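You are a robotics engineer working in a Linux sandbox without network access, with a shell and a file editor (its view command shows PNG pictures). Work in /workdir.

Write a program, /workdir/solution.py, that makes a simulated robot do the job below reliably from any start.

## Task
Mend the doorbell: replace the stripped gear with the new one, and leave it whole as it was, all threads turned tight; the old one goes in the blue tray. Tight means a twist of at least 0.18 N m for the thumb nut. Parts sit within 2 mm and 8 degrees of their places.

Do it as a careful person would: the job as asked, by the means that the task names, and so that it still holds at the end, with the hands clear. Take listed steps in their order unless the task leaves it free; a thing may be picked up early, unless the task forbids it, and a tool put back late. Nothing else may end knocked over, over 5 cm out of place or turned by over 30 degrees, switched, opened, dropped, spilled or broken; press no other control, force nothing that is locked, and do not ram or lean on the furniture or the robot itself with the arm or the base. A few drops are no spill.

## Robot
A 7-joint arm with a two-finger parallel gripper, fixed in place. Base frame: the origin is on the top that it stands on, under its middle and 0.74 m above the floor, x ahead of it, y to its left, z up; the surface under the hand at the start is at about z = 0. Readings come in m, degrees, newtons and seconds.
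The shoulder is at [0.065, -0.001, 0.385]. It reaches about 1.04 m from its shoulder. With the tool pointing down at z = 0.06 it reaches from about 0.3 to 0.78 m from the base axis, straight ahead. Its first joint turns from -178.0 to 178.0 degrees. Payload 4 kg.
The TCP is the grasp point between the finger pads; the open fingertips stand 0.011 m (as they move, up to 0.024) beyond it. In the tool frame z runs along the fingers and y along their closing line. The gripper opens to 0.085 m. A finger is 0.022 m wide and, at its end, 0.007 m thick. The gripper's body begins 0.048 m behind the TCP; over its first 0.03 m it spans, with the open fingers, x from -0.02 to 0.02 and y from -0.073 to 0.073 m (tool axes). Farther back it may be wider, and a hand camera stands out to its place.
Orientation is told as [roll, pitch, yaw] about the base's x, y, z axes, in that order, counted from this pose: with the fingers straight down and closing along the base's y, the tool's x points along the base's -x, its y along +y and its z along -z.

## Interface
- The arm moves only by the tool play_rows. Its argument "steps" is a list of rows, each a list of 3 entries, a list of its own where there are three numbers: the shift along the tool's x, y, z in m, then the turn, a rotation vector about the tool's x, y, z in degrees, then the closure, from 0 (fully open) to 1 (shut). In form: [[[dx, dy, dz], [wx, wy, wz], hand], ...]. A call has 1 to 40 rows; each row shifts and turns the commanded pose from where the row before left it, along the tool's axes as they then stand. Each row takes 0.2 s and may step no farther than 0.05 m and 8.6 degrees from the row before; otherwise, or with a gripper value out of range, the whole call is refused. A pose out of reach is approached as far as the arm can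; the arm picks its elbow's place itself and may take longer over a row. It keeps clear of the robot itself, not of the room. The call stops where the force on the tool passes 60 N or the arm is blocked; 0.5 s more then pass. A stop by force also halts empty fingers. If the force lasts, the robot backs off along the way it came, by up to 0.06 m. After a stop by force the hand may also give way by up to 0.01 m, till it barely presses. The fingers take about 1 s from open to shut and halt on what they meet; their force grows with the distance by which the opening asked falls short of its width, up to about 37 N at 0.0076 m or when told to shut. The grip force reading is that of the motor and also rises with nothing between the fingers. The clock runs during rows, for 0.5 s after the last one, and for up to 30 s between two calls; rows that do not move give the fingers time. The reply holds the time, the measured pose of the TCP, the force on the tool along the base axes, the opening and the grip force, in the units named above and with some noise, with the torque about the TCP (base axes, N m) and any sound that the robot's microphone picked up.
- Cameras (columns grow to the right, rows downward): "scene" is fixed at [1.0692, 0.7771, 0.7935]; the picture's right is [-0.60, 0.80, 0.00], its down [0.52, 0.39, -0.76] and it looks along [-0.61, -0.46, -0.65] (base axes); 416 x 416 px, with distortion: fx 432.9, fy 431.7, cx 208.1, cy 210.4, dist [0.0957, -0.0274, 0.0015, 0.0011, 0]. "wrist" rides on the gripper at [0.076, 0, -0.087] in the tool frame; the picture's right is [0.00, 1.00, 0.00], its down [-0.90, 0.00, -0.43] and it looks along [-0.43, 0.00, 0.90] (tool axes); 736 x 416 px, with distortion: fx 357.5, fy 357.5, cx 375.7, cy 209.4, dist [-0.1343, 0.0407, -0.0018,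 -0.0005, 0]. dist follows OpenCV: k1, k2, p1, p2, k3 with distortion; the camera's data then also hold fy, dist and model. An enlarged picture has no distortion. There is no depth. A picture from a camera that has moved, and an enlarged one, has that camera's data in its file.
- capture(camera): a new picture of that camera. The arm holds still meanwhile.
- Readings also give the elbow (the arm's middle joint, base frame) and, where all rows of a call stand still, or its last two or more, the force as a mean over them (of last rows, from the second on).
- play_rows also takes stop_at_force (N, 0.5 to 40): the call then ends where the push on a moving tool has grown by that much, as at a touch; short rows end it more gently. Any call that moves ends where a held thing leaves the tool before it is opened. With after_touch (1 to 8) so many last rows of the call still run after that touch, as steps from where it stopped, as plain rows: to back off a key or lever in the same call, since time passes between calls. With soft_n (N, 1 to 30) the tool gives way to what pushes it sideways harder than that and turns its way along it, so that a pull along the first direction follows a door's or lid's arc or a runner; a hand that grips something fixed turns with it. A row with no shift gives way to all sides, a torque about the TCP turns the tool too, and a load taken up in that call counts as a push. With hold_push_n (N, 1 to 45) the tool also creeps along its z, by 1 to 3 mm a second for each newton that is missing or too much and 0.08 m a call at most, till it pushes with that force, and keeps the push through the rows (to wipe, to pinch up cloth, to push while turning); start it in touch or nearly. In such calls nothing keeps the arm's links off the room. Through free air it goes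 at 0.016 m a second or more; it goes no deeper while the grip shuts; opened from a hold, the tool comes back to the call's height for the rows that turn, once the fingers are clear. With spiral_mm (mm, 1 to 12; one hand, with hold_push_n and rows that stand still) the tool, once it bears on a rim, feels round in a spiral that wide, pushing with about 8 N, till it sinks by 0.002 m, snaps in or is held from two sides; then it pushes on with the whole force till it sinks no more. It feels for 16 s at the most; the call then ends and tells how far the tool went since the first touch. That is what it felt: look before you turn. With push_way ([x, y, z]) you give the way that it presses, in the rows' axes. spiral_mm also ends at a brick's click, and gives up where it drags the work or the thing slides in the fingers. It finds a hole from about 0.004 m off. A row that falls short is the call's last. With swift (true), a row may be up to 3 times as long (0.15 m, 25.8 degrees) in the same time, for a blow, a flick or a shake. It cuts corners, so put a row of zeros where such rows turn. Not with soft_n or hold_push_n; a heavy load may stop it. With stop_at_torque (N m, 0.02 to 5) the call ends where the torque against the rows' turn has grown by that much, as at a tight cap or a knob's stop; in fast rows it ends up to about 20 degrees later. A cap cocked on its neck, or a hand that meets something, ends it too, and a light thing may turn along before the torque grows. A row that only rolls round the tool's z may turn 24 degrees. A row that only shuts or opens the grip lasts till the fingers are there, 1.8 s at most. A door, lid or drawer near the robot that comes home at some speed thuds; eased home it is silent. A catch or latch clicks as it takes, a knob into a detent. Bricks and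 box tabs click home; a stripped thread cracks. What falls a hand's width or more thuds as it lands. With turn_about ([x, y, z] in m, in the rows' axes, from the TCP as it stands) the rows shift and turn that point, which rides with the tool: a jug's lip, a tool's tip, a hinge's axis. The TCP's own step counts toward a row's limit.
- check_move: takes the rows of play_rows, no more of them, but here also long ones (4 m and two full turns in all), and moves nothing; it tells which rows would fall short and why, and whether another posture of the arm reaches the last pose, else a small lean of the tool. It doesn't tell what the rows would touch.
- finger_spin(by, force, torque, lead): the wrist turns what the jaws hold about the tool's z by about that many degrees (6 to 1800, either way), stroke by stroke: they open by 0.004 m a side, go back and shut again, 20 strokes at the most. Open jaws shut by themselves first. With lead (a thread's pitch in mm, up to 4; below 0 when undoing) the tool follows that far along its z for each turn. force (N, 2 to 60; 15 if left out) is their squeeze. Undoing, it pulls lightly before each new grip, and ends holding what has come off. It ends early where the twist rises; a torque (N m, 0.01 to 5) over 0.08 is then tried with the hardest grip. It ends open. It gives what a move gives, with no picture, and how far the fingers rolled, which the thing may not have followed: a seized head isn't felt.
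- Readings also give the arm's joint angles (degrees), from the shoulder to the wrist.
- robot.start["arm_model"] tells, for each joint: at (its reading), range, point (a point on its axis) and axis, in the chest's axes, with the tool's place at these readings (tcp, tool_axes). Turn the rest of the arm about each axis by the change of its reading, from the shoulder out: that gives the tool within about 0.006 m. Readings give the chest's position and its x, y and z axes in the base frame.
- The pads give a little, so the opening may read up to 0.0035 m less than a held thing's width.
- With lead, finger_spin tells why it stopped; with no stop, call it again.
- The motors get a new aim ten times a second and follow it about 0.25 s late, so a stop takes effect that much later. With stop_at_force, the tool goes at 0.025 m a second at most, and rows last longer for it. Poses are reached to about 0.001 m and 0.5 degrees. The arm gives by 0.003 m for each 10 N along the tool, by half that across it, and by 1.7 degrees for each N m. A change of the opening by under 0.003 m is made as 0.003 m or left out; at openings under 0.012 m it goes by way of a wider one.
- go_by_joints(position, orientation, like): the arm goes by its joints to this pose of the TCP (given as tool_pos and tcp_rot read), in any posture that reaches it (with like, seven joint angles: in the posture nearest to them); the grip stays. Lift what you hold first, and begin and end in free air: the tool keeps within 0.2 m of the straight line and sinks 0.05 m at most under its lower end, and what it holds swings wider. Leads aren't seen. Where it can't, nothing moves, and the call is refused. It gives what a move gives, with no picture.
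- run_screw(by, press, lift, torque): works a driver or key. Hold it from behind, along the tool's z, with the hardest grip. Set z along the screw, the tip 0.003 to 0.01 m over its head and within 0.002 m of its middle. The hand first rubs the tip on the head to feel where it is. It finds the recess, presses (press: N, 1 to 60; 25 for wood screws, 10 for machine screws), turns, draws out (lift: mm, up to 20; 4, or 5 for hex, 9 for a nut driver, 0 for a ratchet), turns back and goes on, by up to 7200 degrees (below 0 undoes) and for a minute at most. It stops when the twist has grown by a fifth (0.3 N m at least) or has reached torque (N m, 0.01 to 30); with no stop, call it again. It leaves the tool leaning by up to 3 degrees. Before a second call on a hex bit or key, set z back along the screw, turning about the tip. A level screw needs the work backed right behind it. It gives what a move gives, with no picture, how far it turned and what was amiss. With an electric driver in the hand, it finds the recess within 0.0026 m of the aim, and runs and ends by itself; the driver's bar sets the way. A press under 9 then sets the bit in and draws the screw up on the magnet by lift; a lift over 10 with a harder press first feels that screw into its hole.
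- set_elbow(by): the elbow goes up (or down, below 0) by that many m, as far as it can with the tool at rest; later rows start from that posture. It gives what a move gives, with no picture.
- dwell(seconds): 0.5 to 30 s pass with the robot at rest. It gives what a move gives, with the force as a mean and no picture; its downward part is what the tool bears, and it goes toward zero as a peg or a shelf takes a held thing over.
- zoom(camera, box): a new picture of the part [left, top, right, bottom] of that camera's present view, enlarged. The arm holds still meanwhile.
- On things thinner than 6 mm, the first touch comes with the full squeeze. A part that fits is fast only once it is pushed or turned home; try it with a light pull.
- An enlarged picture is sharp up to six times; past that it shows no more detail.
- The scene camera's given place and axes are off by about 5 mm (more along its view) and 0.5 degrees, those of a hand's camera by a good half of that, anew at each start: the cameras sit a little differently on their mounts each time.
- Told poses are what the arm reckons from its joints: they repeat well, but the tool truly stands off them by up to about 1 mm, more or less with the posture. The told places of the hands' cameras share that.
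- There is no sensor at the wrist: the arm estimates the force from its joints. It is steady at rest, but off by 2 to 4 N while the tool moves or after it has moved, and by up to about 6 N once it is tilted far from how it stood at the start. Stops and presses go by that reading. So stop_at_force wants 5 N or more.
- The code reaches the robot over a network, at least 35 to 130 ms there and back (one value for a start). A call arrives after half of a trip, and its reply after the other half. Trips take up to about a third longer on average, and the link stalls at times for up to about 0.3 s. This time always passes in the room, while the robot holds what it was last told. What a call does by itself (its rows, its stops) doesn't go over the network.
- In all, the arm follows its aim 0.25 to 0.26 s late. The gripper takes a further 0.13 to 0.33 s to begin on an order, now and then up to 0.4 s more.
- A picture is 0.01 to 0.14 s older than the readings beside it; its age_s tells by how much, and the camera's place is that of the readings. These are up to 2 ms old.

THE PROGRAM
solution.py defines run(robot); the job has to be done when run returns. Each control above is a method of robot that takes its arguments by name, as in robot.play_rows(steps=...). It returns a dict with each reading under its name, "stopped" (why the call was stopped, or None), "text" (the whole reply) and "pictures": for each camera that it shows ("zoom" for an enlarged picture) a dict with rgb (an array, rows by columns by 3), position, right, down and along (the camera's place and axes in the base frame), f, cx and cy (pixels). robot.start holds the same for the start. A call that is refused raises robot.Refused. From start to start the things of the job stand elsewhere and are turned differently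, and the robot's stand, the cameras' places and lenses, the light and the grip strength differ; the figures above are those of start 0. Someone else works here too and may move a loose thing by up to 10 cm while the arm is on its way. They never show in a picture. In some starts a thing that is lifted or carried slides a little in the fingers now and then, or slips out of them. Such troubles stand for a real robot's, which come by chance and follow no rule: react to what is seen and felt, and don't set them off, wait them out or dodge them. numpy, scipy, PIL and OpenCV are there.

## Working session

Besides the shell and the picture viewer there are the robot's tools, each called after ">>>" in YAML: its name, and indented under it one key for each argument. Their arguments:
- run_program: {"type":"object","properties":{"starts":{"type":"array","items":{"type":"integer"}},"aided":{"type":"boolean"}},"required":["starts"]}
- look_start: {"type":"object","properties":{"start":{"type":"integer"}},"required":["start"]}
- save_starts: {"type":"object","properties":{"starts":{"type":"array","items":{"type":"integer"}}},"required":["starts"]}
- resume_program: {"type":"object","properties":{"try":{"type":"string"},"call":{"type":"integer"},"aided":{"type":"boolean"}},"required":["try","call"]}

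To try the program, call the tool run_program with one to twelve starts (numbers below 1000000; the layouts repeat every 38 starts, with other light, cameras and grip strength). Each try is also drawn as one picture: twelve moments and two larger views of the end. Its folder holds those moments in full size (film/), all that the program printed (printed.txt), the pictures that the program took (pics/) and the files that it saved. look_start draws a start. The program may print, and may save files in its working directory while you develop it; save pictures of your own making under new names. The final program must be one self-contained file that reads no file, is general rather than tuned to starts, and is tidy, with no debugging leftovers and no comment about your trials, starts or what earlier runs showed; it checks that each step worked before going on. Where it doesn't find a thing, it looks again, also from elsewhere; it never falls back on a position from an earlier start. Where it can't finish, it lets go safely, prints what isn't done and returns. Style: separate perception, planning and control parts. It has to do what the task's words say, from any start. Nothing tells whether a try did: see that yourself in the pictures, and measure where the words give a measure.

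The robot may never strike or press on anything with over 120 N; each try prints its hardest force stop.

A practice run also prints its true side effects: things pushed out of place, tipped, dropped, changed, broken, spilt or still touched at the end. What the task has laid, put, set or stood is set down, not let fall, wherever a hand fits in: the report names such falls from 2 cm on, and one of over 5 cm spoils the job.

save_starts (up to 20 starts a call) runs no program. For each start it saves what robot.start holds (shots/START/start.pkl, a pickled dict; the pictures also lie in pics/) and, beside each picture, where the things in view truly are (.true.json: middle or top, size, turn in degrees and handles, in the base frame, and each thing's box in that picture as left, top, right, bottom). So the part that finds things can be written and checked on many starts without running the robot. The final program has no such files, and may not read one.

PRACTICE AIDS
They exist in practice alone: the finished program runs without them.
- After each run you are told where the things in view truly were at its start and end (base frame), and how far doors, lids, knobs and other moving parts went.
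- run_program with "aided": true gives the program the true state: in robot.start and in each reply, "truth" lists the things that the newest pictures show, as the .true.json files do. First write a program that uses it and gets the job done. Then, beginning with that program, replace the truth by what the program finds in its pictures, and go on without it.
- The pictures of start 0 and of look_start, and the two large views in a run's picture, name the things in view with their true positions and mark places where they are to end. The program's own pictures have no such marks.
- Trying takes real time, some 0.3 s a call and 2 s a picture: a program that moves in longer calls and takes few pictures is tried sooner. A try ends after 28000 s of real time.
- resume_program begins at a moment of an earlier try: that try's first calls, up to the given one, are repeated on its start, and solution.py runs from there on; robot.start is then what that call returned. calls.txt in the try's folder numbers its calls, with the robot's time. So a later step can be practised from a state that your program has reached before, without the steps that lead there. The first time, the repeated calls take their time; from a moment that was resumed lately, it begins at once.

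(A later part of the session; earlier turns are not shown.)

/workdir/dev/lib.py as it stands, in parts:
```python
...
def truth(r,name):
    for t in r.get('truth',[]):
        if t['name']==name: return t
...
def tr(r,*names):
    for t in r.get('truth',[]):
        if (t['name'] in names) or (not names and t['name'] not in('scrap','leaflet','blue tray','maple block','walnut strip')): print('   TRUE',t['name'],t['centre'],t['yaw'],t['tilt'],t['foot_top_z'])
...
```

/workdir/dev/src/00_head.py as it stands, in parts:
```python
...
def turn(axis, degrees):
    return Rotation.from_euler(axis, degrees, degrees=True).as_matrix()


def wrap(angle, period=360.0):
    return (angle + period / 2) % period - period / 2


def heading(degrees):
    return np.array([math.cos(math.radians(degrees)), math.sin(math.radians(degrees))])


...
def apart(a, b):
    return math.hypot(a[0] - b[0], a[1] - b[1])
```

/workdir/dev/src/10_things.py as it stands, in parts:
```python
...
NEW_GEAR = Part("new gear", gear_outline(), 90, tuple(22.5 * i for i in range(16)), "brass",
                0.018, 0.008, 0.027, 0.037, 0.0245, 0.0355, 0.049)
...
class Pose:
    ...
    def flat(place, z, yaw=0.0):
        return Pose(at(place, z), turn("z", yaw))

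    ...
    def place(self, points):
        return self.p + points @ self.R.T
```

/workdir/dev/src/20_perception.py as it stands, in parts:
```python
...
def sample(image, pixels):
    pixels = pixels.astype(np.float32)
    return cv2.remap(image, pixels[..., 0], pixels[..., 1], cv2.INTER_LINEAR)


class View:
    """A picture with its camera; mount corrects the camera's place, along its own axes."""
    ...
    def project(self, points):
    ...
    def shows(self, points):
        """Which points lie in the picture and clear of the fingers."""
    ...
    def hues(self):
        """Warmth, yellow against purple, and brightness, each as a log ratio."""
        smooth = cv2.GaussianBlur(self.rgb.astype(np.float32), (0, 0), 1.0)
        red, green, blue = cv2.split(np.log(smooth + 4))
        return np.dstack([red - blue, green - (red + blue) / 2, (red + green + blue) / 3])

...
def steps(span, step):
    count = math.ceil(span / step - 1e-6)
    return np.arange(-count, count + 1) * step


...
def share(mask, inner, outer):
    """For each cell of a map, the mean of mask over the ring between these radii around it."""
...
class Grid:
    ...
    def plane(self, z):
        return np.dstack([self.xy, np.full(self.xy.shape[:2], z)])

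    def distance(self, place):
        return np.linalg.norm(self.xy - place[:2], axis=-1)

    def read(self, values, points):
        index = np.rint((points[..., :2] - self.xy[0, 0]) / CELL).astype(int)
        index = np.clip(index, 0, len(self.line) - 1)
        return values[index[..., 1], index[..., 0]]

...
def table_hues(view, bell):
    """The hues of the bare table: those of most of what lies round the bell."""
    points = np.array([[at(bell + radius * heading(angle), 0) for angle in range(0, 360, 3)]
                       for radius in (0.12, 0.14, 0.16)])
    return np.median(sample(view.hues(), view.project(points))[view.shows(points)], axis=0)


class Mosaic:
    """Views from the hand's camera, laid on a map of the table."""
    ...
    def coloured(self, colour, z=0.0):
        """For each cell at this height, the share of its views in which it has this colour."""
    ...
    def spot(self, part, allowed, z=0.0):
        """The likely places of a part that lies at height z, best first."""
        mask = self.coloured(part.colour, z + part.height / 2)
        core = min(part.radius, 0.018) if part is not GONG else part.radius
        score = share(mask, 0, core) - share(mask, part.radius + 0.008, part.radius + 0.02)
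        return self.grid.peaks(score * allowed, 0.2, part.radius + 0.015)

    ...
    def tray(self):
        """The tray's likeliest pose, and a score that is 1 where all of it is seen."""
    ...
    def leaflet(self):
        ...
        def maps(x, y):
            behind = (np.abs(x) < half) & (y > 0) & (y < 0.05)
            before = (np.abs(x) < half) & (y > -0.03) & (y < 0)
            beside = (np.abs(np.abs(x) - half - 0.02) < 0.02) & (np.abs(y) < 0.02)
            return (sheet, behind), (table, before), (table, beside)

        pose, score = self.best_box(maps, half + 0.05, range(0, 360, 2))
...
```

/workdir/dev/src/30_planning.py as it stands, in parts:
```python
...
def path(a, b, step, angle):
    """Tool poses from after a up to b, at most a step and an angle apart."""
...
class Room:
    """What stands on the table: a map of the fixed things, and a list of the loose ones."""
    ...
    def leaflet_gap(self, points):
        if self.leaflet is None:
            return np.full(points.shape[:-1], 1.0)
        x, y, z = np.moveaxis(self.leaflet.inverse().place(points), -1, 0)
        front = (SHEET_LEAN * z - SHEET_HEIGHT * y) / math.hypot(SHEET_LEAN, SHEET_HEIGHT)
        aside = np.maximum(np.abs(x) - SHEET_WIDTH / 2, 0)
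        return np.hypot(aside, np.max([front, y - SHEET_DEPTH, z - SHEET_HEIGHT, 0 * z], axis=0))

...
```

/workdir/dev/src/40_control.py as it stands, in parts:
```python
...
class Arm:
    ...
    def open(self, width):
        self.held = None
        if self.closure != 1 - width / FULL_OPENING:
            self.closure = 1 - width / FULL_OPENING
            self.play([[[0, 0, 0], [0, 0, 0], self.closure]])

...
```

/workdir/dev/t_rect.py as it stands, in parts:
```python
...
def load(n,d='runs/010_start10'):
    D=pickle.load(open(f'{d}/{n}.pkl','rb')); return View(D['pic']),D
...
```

>>> run_program:
  starts: [0,1,2,3,4,5,6,7,8,9,10,11]
  aided: true

```text
start 0: the program ran to its end; ended at 26 s after 17 calls; force stops 0; side effects: none; picture: runs/014_start0/film.png
truly, at the start (base frame, m): new gear middle [0.798, 0.232, 0.004], turned -127.0 degrees; brass gong middle [0.59, 0.41, 0.059], turned -180.0 degrees; thumb nut middle [0.59, 0.41, 0.094], turned -180.0 degrees; scrap top [0.36, 0.39, 0.004], turned 176.0 degrees; maple block middle [0.056, 0.465, 0.01], turned -90.0 degrees; maple block middle [-0.016, 0.465, 0.01], turned -89.0 degrees; walnut strip middle [0.064, 0.31, 0.01], turned -89.0 degrees; walnut strip middle [0.011, 0.31, 0.01], turned -89.0 degrees; maple block middle [-0.088, 0.465, 0.01], turned -90.0 degrees; walnut strip middle [-0.042, 0.31, 0.01], turned -89.0 degrees; walnut strip middle [-0.095, 0.31, 0.01], turned -88.0 degrees; blue tray middle [0.36, 0.39, 0.013], turned 176.0 degrees; maple block middle [-0.16, 0.465, 0.01], turned -89.0 degrees
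truly, at the end (base frame, m): new gear middle [0.798, 0.232, 0.004], turned -127.0 degrees; brass gong middle [0.59, 0.41, 0.059], turned -180.0 degrees; thumb nut middle [0.59, 0.41, 0.094], turned -180.0 degrees; scrap top [0.36, 0.39, 0.004], turned 176.0 degrees; leaflet middle [0.495, 0.161, 0.133], turned 176.0 degrees; blue tray middle [0.36, 0.39, 0.013], turned 176.0 degrees
[0.5886 0.411 ] [0.5884 0.4109] [ 3.6 -0.   4.3] 0.29

start 1: the program ran to its end; ended at 27 s after 17 calls; force stops 0; side effects: none; picture: runs/014_start1/film.png
truly, at the start (base frame, m): new gear middle [0.647, 0.29, 0.004], turned -169.0 degrees; brass gong middle [0.49, 0.41, 0.059], turned -180.0 degrees; thumb nut middle [0.49, 0.41, 0.094], turned -180.0 degrees; scrap top [0.26, 0.39, 0.004], turned 176.0 degrees; blue tray middle [0.26, 0.39, 0.013], turned 176.0 degrees; maple block middle [-0.044, 0.465, 0.01], turned -90.0 degrees; walnut strip middle [-0.036, 0.31, 0.01], turned -89.0 degrees
truly, at the end (base frame, m): new gear middle [0.647, 0.29, 0.004], turned -169.0 degrees; brass gong middle [0.49, 0.41, 0.059], turned -180.0 degrees; thumb nut middle [0.49, 0.41, 0.094], turned -180.0 degrees; scrap top [0.26, 0.39, 0.004], turned 176.0 degrees; blue tray middle [0.26, 0.39, 0.013], turned 176.0 degrees; leaflet middle [0.516, 0.107, 0.133], turned 168.0 degrees
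[0.4902 0.4086] [0.4902 0.4097] [-3.2  1.1 -3.3] 0.37

start 2: the program ran to its end; ended at 26 s after 17 calls; force stops 0; side effects: none; picture: runs/014_start2/film.png
truly, at the start (base frame, m): new gear middle [0.696, 0.333, 0.004], turned -142.0 degrees; brass gong middle [0.59, 0.41, 0.059], turned -180.0 degrees; thumb nut middle [0.59, 0.41, 0.094], turned -180.0 degrees; scrap top [0.36, 0.39, 0.004], turned 176.0 degrees; blue tray middle [0.36, 0.39, 0.013], turned 176.0 degrees; maple block middle [0.056, 0.465, 0.01], turned -90.0 degrees; walnut strip middle [0.064, 0.31, 0.01], turned -89.0 degrees; walnut strip middle [0.011, 0.31, 0.01], turned -89.0 degrees; maple block middle [-0.016, 0.465, 0.01], turned -89.0 degrees; walnut strip middle [-0.042, 0.31, 0.01], turned -89.0 degrees
truly, at the end (base frame, m): new gear middle [0.696, 0.333, 0.004], turned -142.0 degrees; brass gong middle [0.59, 0.41, 0.059], turned -180.0 degrees; thumb nut middle [0.59, 0.41, 0.094], turned -180.0 degrees; scrap top [0.36, 0.39, 0.004], turned 176.0 degrees; blue tray middle [0.36, 0.39, 0.013], turned 176.0 degrees; leaflet middle [0.43, 0.073, 0.133], turned -168.0 degrees
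[0.5892 0.4098] [0.59   0.4104] [ 1.5 -0.1  1.5] 0.37

start 3: the program ran to its end; ended at 25 s after 17 calls; force stops 0; side effects: none; picture: runs/014_start3/film.png
truly, at the start (base frame, m): new gear middle [0.772, -0.144, 0.004], turned -71.0 degrees; brass gong middle [0.636, -0.057, 0.059], turned 135.0 degrees; thumb nut middle [0.636, -0.057, 0.094], turned 135.0 degrees; scrap top [0.46, 0.092, 0.004], turned 131.0 degrees; maple block middle [0.298, 0.36, 0.01], turned -135.0 degrees; blue tray middle [0.46, 0.092, 0.013], turned 131.0 degrees; maple block middle [0.247, 0.411, 0.01], turned -134.0 degrees; walnut strip middle [0.194, 0.245, 0.01], turned -135.0 degrees; walnut strip middle [0.156, 0.282, 0.01], turned -134.0 degrees; maple block middle [0.196, 0.462, 0.01], turned -135.0 degrees; walnut strip middle [0.119, 0.32, 0.01], turned -134.0 degrees
truly, at the end (base frame, m): new gear middle [0.772, -0.144, 0.004], turned -71.0 degrees; brass gong middle [0.636, -0.057, 0.059], turned 135.0 degrees; thumb nut middle [0.636, -0.057, 0.094], turned 135.0 degrees; scrap top [0.46, 0.092, 0.004], turned 131.0 degrees; blue tray middle [0.46, 0.092, 0.013], turned 131.0 degrees; leaflet middle [0.413, -0.23, 0.133], turned 118.0 degrees
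[ 0.6354 -0.0558] [ 0.6356 -0.0559] [ 3.1  0.6 -2.4] 0.28

start 4: the program ran to its end; ended at 23 s after 17 calls; force stops 0; side effects: none; picture: runs/014_start4/film.png
truly, at the start (base frame, m): new gear middle [0.839, -0.266, 0.004], turned -79.0 degrees; brass gong middle [0.636, -0.057, 0.059], turned 135.0 degrees; thumb nut middle [0.636, -0.057, 0.094], turned 135.0 degrees; scrap top [0.46, 0.092, 0.004], turned 131.0 degrees; leaflet middle [0.391, -0.207, 0.133], turned 151.0 degrees; blue tray middle [0.46, 0.092, 0.013], turned 131.0 degrees
truly, at the end (base frame, m): new gear middle [0.839, -0.266, 0.004], turned -79.0 degrees; brass gong middle [0.636, -0.057, 0.059], turned 135.0 degrees; thumb nut middle [0.636, -0.057, 0.094], turned 135.0 degrees; scrap top [0.46, 0.092, 0.004], turned 131.0 degrees; blue tray middle [0.46, 0.092, 0.013], turned 131.0 degrees; leaflet middle [0.391, -0.207, 0.133], turned 151.0 degrees
[ 0.636 -0.057] [ 0.6363 -0.0573] [ 2.4  1.3 -7.8] 0.5

start 5: the program ran to its end; ended at 24 s after 17 calls; force stops 0; side effects: none; picture: runs/014_start5/film.png
truly, at the start (base frame, m): new gear middle [0.761, -0.244, 0.004], turned -83.0 degrees; brass gong middle [0.636, -0.198, 0.059], turned 135.0 degrees; thumb nut middle [0.636, -0.198, 0.094], turned 135.0 degrees; scrap top [0.46, -0.05, 0.004], turned 131.0 degrees; blue tray middle [0.46, -0.05, 0.013], turned 131.0 degrees; leaflet middle [0.453, -0.45, 0.133], turned 121.0 degrees
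truly, at the end (base frame, m): new gear middle [0.761, -0.244, 0.004], turned -83.0 degrees; brass gong middle [0.636, -0.198, 0.059], turned 135.0 degrees; thumb nut middle [0.636, -0.198, 0.094], turned 135.0 degrees; scrap top [0.46, -0.05, 0.004], turned 131.0 degrees; blue tray middle [0.46, -0.05, 0.013], turned 131.0 degrees; leaflet middle [0.453, -0.45, 0.133], turned 121.0 degrees
[ 0.6366 -0.1986] [ 0.6367 -0.1987] [ 0.8  0.9 -0.3] 0.22

start 6: the program ran to its end; ended at 25 s after 17 calls; force stops 0; side effects: none; picture: runs/014_start6/film.png
truly, at the start (base frame, m): new gear middle [0.655, -0.329, 0.004], turned 97.0 degrees; brass gong middle [0.636, -0.198, 0.059], turned 135.0 degrees; thumb nut middle [0.636, -0.198, 0.094], turned 135.0 degrees; scrap top [0.46, -0.049, 0.004], turned 131.0 degrees; leaflet middle [0.436, -0.349, 0.133], turned 143.0 degrees
truly, at the end (base frame, m): new gear middle [0.655, -0.329, 0.004], turned 97.0 degrees; brass gong middle [0.636, -0.198, 0.059], turned 135.0 degrees; thumb nut middle [0.636, -0.198, 0.094], turned 135.0 degrees; scrap top [0.46, -0.049, 0.004], turned 131.0 degrees; leaflet middle [0.436, -0.349, 0.133], turned 143.0 degrees; blue tray middle [0.46, -0.049, 0.013], turned 131.0 degrees
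[ 0.6366 -0.1986] [ 0.6361 -0.1985] [0.7 4.4 0.9] 0.22

start 7: the program ran to its end; ended at 25 s after 17 calls; force stops 0; side effects: none; picture: runs/014_start7/film.png
truly, at the start (base frame, m): new gear middle [0.769, -0.18, 0.004], turned -111.0 degrees; brass gong middle [0.566, -0.127, 0.059], turned 135.0 degrees; thumb nut middle [0.566, -0.127, 0.094], turned 135.0 degrees; scrap top [0.389, 0.021, 0.004], turned 131.0 degrees; leaflet middle [0.263, -0.232, 0.133], turned 116.0 degrees
truly, at the end (base frame, m): new gear middle [0.769, -0.18, 0.004], turned -111.0 degrees; brass gong middle [0.566, -0.127, 0.059], turned 135.0 degrees; thumb nut middle [0.566, -0.127, 0.094], turned 135.0 degrees; scrap top [0.389, 0.021, 0.004], turned 131.0 degrees; blue tray middle [0.389, 0.021, 0.013], turned 131.0 degrees; leaflet middle [0.263, -0.232, 0.133], turned 116.0 degrees
[ 0.5664 -0.1278] [ 0.5652 -0.1277] [2.1 0.9 1.1] 0.52

start 8: the program ran to its end; ended at 23 s after 17 calls; force stops 0; side effects: none; picture: runs/014_start8/film.png
truly, at the start (base frame, m): new gear middle [0.568, -0.271, 0.004], turned -94.0 degrees; brass gong middle [0.566, -0.127, 0.059], turned 135.0 degrees; thumb nut middle [0.566, -0.127, 0.094], turned 135.0 degrees; scrap top [0.389, 0.021, 0.004], turned 131.0 degrees; leaflet middle [0.359, -0.367, 0.133], turned 118.0 degrees; blue tray middle [0.389, 0.021, 0.013], turned 131.0 degrees
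truly, at the end (base frame, m): new gear middle [0.568, -0.271, 0.004], turned -94.0 degrees; brass gong middle [0.566, -0.127, 0.059], turned 135.0 degrees; thumb nut middle [0.566, -0.127, 0.094], turned 135.0 degrees; scrap top [0.389, 0.021, 0.004], turned 131.0 degrees; blue tray middle [0.389, 0.021, 0.013], turned 131.0 degrees; leaflet middle [0.359, -0.367, 0.133], turned 118.0 degrees
[ 0.5652 -0.1272] [ 0.5659 -0.1267] [-0.4  2.6 -1. ] 0.37

start 9: the program ran to its end; ended at 24 s after 17 calls; force stops 0; side effects: none; picture: runs/014_start9/film.png
truly, at the start (base frame, m): new gear middle [0.546, -0.175, 0.004], turned -46.0 degrees; brass gong middle [0.53, -0.021, 0.059], turned 135.0 degrees; thumb nut middle [0.53, -0.021, 0.094], turned 135.0 degrees; scrap top [0.354, 0.127, 0.004], turned 131.0 degrees; leaflet middle [0.336, -0.222, 0.133], turned 143.0 degrees
truly, at the end (base frame, m): new gear middle [0.546, -0.175, 0.004], turned -46.0 degrees; brass gong middle [0.53, -0.021, 0.059], turned 135.0 degrees; thumb nut middle [0.53, -0.021, 0.094], turned 135.0 degrees; scrap top [0.354, 0.127, 0.004], turned 131.0 degrees; blue tray middle [0.354, 0.127, 0.013], turned 131.0 degrees; leaflet middle [0.336, -0.222, 0.133], turned 143.0 degrees
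[ 0.5328 -0.0216] [ 0.5315 -0.0212] [-2.1  0.2  2.6] 0.5

start 10: the program ran to its end; ended at 24 s after 17 calls; force stops 0; side effects: none; picture: runs/014_start10/film.png
truly, at the start (base frame, m): new gear middle [0.687, -0.348, 0.004], turned -108.0 degrees; brass gong middle [0.566, -0.127, 0.059], turned 135.0 degrees; thumb nut middle [0.566, -0.127, 0.094], turned 135.0 degrees; scrap top [0.389, 0.021, 0.004], turned 131.0 degrees; leaflet middle [0.292, -0.223, 0.133], turned 118.0 degrees; blue tray middle [0.389, 0.021, 0.013], turned 131.0 degrees
truly, at the end (base frame, m): new gear middle [0.687, -0.348, 0.004], turned -108.0 degrees; brass gong middle [0.566, -0.127, 0.059], turned 135.0 degrees; thumb nut middle [0.566, -0.127, 0.094], turned 135.0 degrees; scrap top [0.389, 0.021, 0.004], turned 131.0 degrees; blue tray middle [0.389, 0.021, 0.013], turned 131.0 degrees; leaflet middle [0.292, -0.223, 0.133], turned 118.0 degrees
[ 0.5652 -0.1278] [ 0.5643 -0.1278] [ 0.7  3.4 -0.5] 0.15

start 11: the program ran to its end; ended at 28 s after 17 calls; force stops 0; side effects: none; picture: runs/014_start11/film.png
truly, at the start (base frame, m): new gear middle [0.629, 0.358, 0.004], turned -5.0 degrees; brass gong middle [0.49, 0.41, 0.059], turned -180.0 degrees; thumb nut middle [0.49, 0.41, 0.094], turned -180.0 degrees; scrap top [0.26, 0.39, 0.004], turned 176.0 degrees; blue tray middle [0.26, 0.39, 0.013], turned 176.0 degrees; maple block middle [-0.044, 0.465, 0.01], turned -90.0 degrees; walnut strip middle [-0.036, 0.31, 0.01], turned -89.0 degrees; maple block middle [-0.116, 0.465, 0.01], turned -89.0 degrees; walnut strip middle [-0.089, 0.31, 0.01], turned -89.0 degrees; walnut strip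 middle [-0.142, 0.31, 0.01], turned -89.0 degrees
truly, at the end (base frame, m): new gear middle [0.629, 0.358, 0.004], turned -5.0 degrees; brass gong middle [0.49, 0.41, 0.059], turned -180.0 degrees; thumb nut middle [0.49, 0.41, 0.094], turned -180.0 degrees; scrap top [0.26, 0.39, 0.004], turned 176.0 degrees; blue tray middle [0.26, 0.39, 0.013], turned 176.0 degrees; leaflet middle [0.465, 0.074, 0.133], turned 178.0 degrees
[0.489 0.411] [0.4891 0.4109] [-1.2 -0.  -1.4] 0.58
```

```bash
cd /workdir; wc -l dev/src/*; ls runs/014_start0 runs/014_start0/pics | tr '\n' ' '; cut -c1-200 runs/014_start4/log.txt | grep -v TRUE; cat > dev/ld.py <<'E'
import glob,pickle,time,sys,json,os
for f in ('00_head','10_things','20_perception','30_planning'): exec(open(f'/workdir/dev/src/{f}.py').read())
def pic(path):
    j=json.load(open(path[:-4]+'.json')); j['rgb']=np.ascontiguousarray(cv2.imread(path)[:,:,::-1]); return j
def over(d):
    fs=sorted(glob.glob(d+'/pics/*_wrist.png'))[1:6]; return [View(pic(f),opening=0.085) for f in fs]
E
cat > dev/t_survey.py <<'E'
exec(open('/workdir/dev/ld.py').read())
o=[]
for d in sorted(glob.glob(sys.argv[1])):
    T=pickle.load(open(d+'/truth.pkl','rb'))
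    c=np.array(T['brass gong']['centre'][:2]); views=over(d)
    t0=time.time(); wood=np.median([table_hues(v,c) for v in views],0); m=Mosaic(views,wood,c,0.45)
    room=Room(c,m); L=room.leaflet; tr,ts=m.tray()
    allowed=(room.leaflet_gap(m.grid.plane(0))>0)&(m.grid.distance(c)>0.07)&(share(m.coloured('table'),0.025,0.05)>0.3)
    g=m.spot(NEW_GEAR,allowed)
    l=T['leaflet']; front=np.array(l['centre'][:2])-0.0965*heading(l['yaw']+90)
    print(d[9:],round(time.time()-t0,1),'leaf',L and (np.round(turn('z',-l['yaw'])[:2,:2]@(L.p[:2]-front),3),round(wrap(L.yaw-l['yaw']))),'tray',round(ts,2),(np.round(tr.p[:2]-T['blue tray']['centre'][:2],3),round(wrap(tr.yaw-T['blue tray']['yaw'],180))),'gear',[round(apart(p,T['new gear']['centre']),3) for p in g])
    o.append((np.dstack([m.coloured('paper'),m.coloured('table'),m.coloured('brass')])[::-1]*255).astype(np.uint8))
while len(o)%4: o.append(o[0]*0)
cv2.imwrite('dev/a.png',np.vstack([np.hstack(o[k:k+4]) for k in range(0,len(o),4)]))
E
python dev/t_survey.py 'runs/014_*'
```

```text
   42 dev/src/00_head.py
  119 dev/src/10_things.py
  286 dev/src/20_perception.py
  202 dev/src/30_planning.py
  157 dev/src/40_control.py
   39 dev/src/50_job.py
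  845 total
runs/014_start0: calls.txt film film.png fit_013.jpg fit_013.pkl fit_015.jpg fit_015.pkl fit_017.jpg fit_017.pkl log.txt pics printed.txt solution.py truth.pkl  runs/014_start0/pics: 000_scene.json 000_scene.png 000_wrist.json 000_wrist.png 002_wrist.json 002_wrist.png 005_wrist.json 005_wrist.png 007_wrist.json 007_wrist.png 009_wrist.json 009_wrist.png 012_wrist.json 012_wrist.png 016_zoom.json 016_zoom.png 018_zoom.json 018_zoom.png 021_zoom.json 021_zoom.png 1 look_round/go_high/move steps=4 t 1.5 [0.6271, -0.0544, 0.3303] [-0.1, 0.1, 30.5] F [0.6, 1.2, -1.0] Tz 0.04 w 0.0851 j3 42 j7 -126  
2 capture look_round/wide
3 look_round/go_high/move steps=9 t 3.9 [0.6275, -0.0543, 0.3302] [0.2, 0.1, 102.6] F [-0.3, 1.7, -2.2] Tz -0.02 w 0.0851 j3 24 j7 -62  
4 capture look_round/wide
5 look_round/go_high/move steps=9 t 6.3 [0.6273, -0.0539, 0.3303] [0.0, 0.1, 174.4] F [-0.3, 3.2, -1.8] Tz -0.05 w 0.0851 j3 7 j7 3  
6 capture look_round/wide
7 look_round/go_high/move steps=9 t 8.7 [0.6276, -0.0536, 0.3298] [-0.1, -0.1, -113.0] F [0.2, 1.3, -2.5] Tz -0.08 w 0.0851 j3 -10 j7 68  
8 capture look_round/wide
9 look_round/go_high/move steps=10 t 11.4 [0.6274, -0.0535, 0.3297] [0.2, -0.1, -41.6] F [0.2, 0.7, -1.3] Tz 0.17 w 0.0851 j3 -27 j7 132  
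10 capture look_round/wide
11 move steps=3 t 13.4 [0.6276, -0.0532, 0.2007] [0.2, -0.2, -41.7] F [-1.9, 1.3, -0.8] Tz 0.1 w 0.0851 j3 -23 j7 130  
12 calibrate/move steps=3 t 14.5 [0.6362, -0.0568, 0.1441] [-0.1, 0.0, -65.6] F [0.3, -0.7, -0.1] Tz 0.2 w 0.0851 j3 -16 j7 109  
13 zoom calibrate/close
    FIT thumb nut [ 0.6348 -0.0602  0.0739] yaw -15.1 lean 0.0 score 0.284 d [-1.2 -3.2 -8.1] cpu 0.7 ERR [-1.2 -3.2 -7.6] yaw -0.1 truetilt 0
14 calibrate/move steps=15 t 18.9 [0.6362, -0.0572, 0.1446] [-0.3, 0.0, 174.3] F [-0.2, -0.1, -1.1] Tz 0.09 w 0.0851 j3 14 j7 10  
15 zoom calibrate/close
    FIT thumb nut [ 0.6345 -0.0549  0.0746] yaw 15.6 lean 0.0 score 0.245 d [-1.5  2.1 -7.4] cpu 0.7 ERR [-1.5  2.1 -6.9] yaw 0.6 truetilt 0
16 calibrate/move steps=15 t 23.2 [0.6362, -0.0571, 0.1449] [-0.2, -0.1, 54.3] F [-0.1, 1.7, -2.1] Tz -0.07 w 0.0851 j3 43 j7 -92  
17 zoom calibrate/close
    FIT thumb nut [ 0.6397 -0.0567  0.0748] yaw 15.6 lean 0.0 score 0.250 d [ 3.7  0.3 -7.2] cpu 0.7 ERR [ 3.7  0.3 -6.7] yaw 0.6 truetilt 0
start0 3.3 leaf (array([-0.004, -0.   ]), -2) tray 0.54 (array([-0.001, -0.001]), -2) gear [0.003]
start1 3.0 leaf (array([ 0.007, -0.   ]), 0) tray 0.41 (array([ 0.005, -0.001]), 4) gear [0.002, 0.228]
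start10 3.0 leaf (array([-0.,  0.]), 0) tray 0.59 (array([-0.   , -0.001]), 1) gear [0.001]
start11 3.0 leaf (array([0.005, 0.001]), 0) tray 0.6 (array([-0.001,  0.002]), 1) gear [0.001]
start2 3.0 leaf (array([0.004, 0.003]), 0) tray 0.73 (array([-0.001, -0.001]), 1) gear [0.002]
start3 3.2 leaf (array([-0.004,  0.002]), -2) tray 0.56 (array([-0.001,  0.001]), -2) gear [0.001]
start4 3.1 leaf (array([ 0.005, -0.004]), -1) tray 0.68 (array([ 0.005, -0.002]), 4) gear [0.001]
start5 3.0 leaf (array([0.002, 0.001]), 1) tray 0.72 (array([-0.001,  0.002]), 1) gear [0.002]
start6 3.0 leaf (array([0.02 , 0.002]), 1) tray 0.56 (array([ 0.002, -0.002]), 1) gear [0.001]
start7 2.9 leaf (array([0.008, 0.003]), 0) tray 0.49 (array([0.003, 0.002]), -2) gear [0.001]
start8 2.9 leaf (array([ 0.003, -0.   ]), 0) tray 0.49 (array([0.003, 0.002]), 1) gear [0.002]
start9 2.9 leaf (array([-0.006,  0.002]), -1) tray 0.56 (array([-0.001,  0.002]), 1) gear [0.003]
```

View /workdir/dev/a.png

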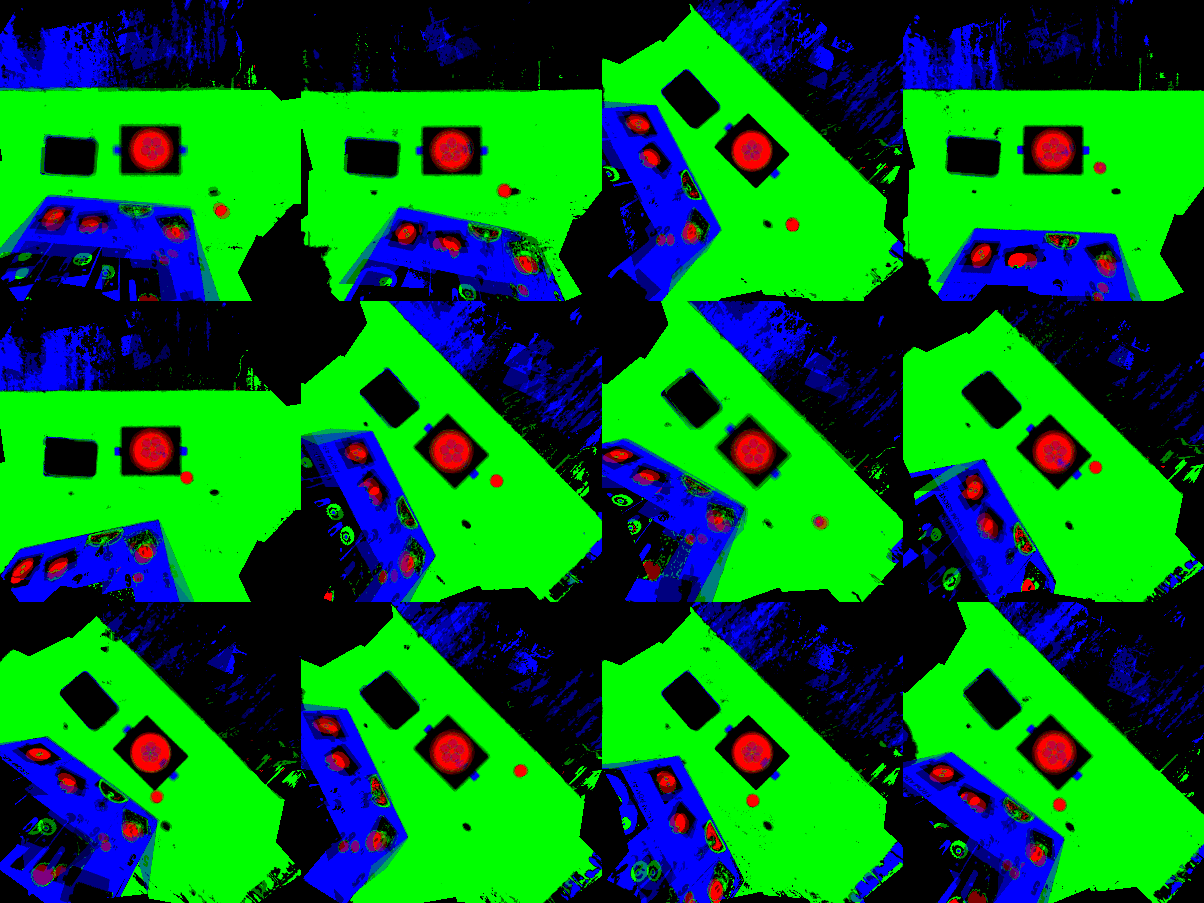

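```bash
cd /workdir; python - <<'E'
s=open('dev/src/20_perception.py').read()
s=s.replace('''            beside = (np.abs(np.abs(x) - half - 0.02) < 0.02) & (np.abs(y) < 0.02)
            return (sheet, behind), (table, before), (table, beside)
''','''            ends = (np.abs(np.abs(x) - half) < 0.03) & (y > 0.002) & (y < 0.014)
            return (sheet, behind), (table, before), (table, ends & ~behind), (-table, ends & behind)
''')
open('dev/src/20_perception.py','w').write(s)
E
cat > dev/t_tmp.py <<'E'
exec(open('/workdir/dev/ld.py').read())
for d in sorted(glob.glob('runs/014_*')):
    T=pickle.load(open(d+'/truth.pkl','rb')); c=np.array(T['brass gong']['centre'][:2]); views=over(d)
    wood=np.median([table_hues(v,c) for v in views],0); t=T['blue tray']; P=Pose.flat(t['centre'],0.02,t['yaw']).place(np.stack(np.meshgrid(steps(.06,.003),steps(.04,.003),[0]),-1)[:,:,0])
    w=np.concatenate([sample(v.hues()-wood,v.project(P))[v.shows(P)][:,0] for v in views]); print(d[9:],np.round(wood,2),np.round(np.percentile(w,[2,50,90,98]),2))
E
python dev/t_tmp.py; python dev/t_survey.py 'runs/014_*' | cut -c1-60
```

```text
start0 [0.52 0.1  4.66] [-1.1  -0.86 -0.77 -0.71]
start1 [0.48 0.1  4.89] [-1.16 -0.86 -0.75 -0.7 ]
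start10 [0.5  0.08 4.76] [-1.16 -0.9  -0.78 -0.73]
start11 [0.57 0.09 4.91] [-1.16 -0.87 -0.78 -0.73]
start2 [0.56 0.11 4.88] [-1.08 -0.89 -0.79 -0.74]
start3 [0.45 0.08 4.78] [-1.12 -0.87 -0.76 -0.7 ]
start4 [0.48 0.08 4.83] [-1.16 -0.88 -0.8  -0.76]
start5 [0.51 0.07 5.01] [-1.1  -0.89 -0.81 -0.76]
start6 [0.53 0.11 4.75] [-1.19 -0.89 -0.78 -0.74]
start7 [0.57 0.1  4.96] [-1.13 -0.88 -0.75 -0.69]
start8 [0.49 0.07 4.76] [-1.17 -0.89 -0.76 -0.71]
start9 [0.49 0.08 4.9 ] [-1.14 -0.87 -0.77 -0.73]
start0 3.7 leaf (array([-0.001,  0.   ]), -2) tray 0.54 (arr
start1 3.6 leaf (array([0.   , 0.005]), 0) tray 0.41 (array(
start10 3.6 leaf (array([0.004, 0.002]), 0) tray 0.59 (array
start11 3.6 leaf (array([0.005, 0.001]), 0) tray 0.6 (array(
start2 3.7 leaf (array([0.004, 0.003]), 0) tray 0.73 (array(
start3 3.6 leaf (array([-0.004,  0.002]), -2) tray 0.56 (arr
start4 3.6 leaf (array([0.006, 0.001]), -1) tray 0.68 (array
start5 3.6 leaf (array([-0.001,  0.002]), 1) tray 0.72 (arra
start6 3.5 leaf (array([-0.003,  0.007]), -1) tray 0.56 (arr
start7 3.5 leaf (array([0.005, 0.004]), 0) tray 0.49 (array(
start8 3.5 leaf (array([0.   , 0.001]), 0) tray 0.49 (array(
start9 3.6 leaf (array([-0.008,  0.004]), -1) tray 0.56 (arr
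```

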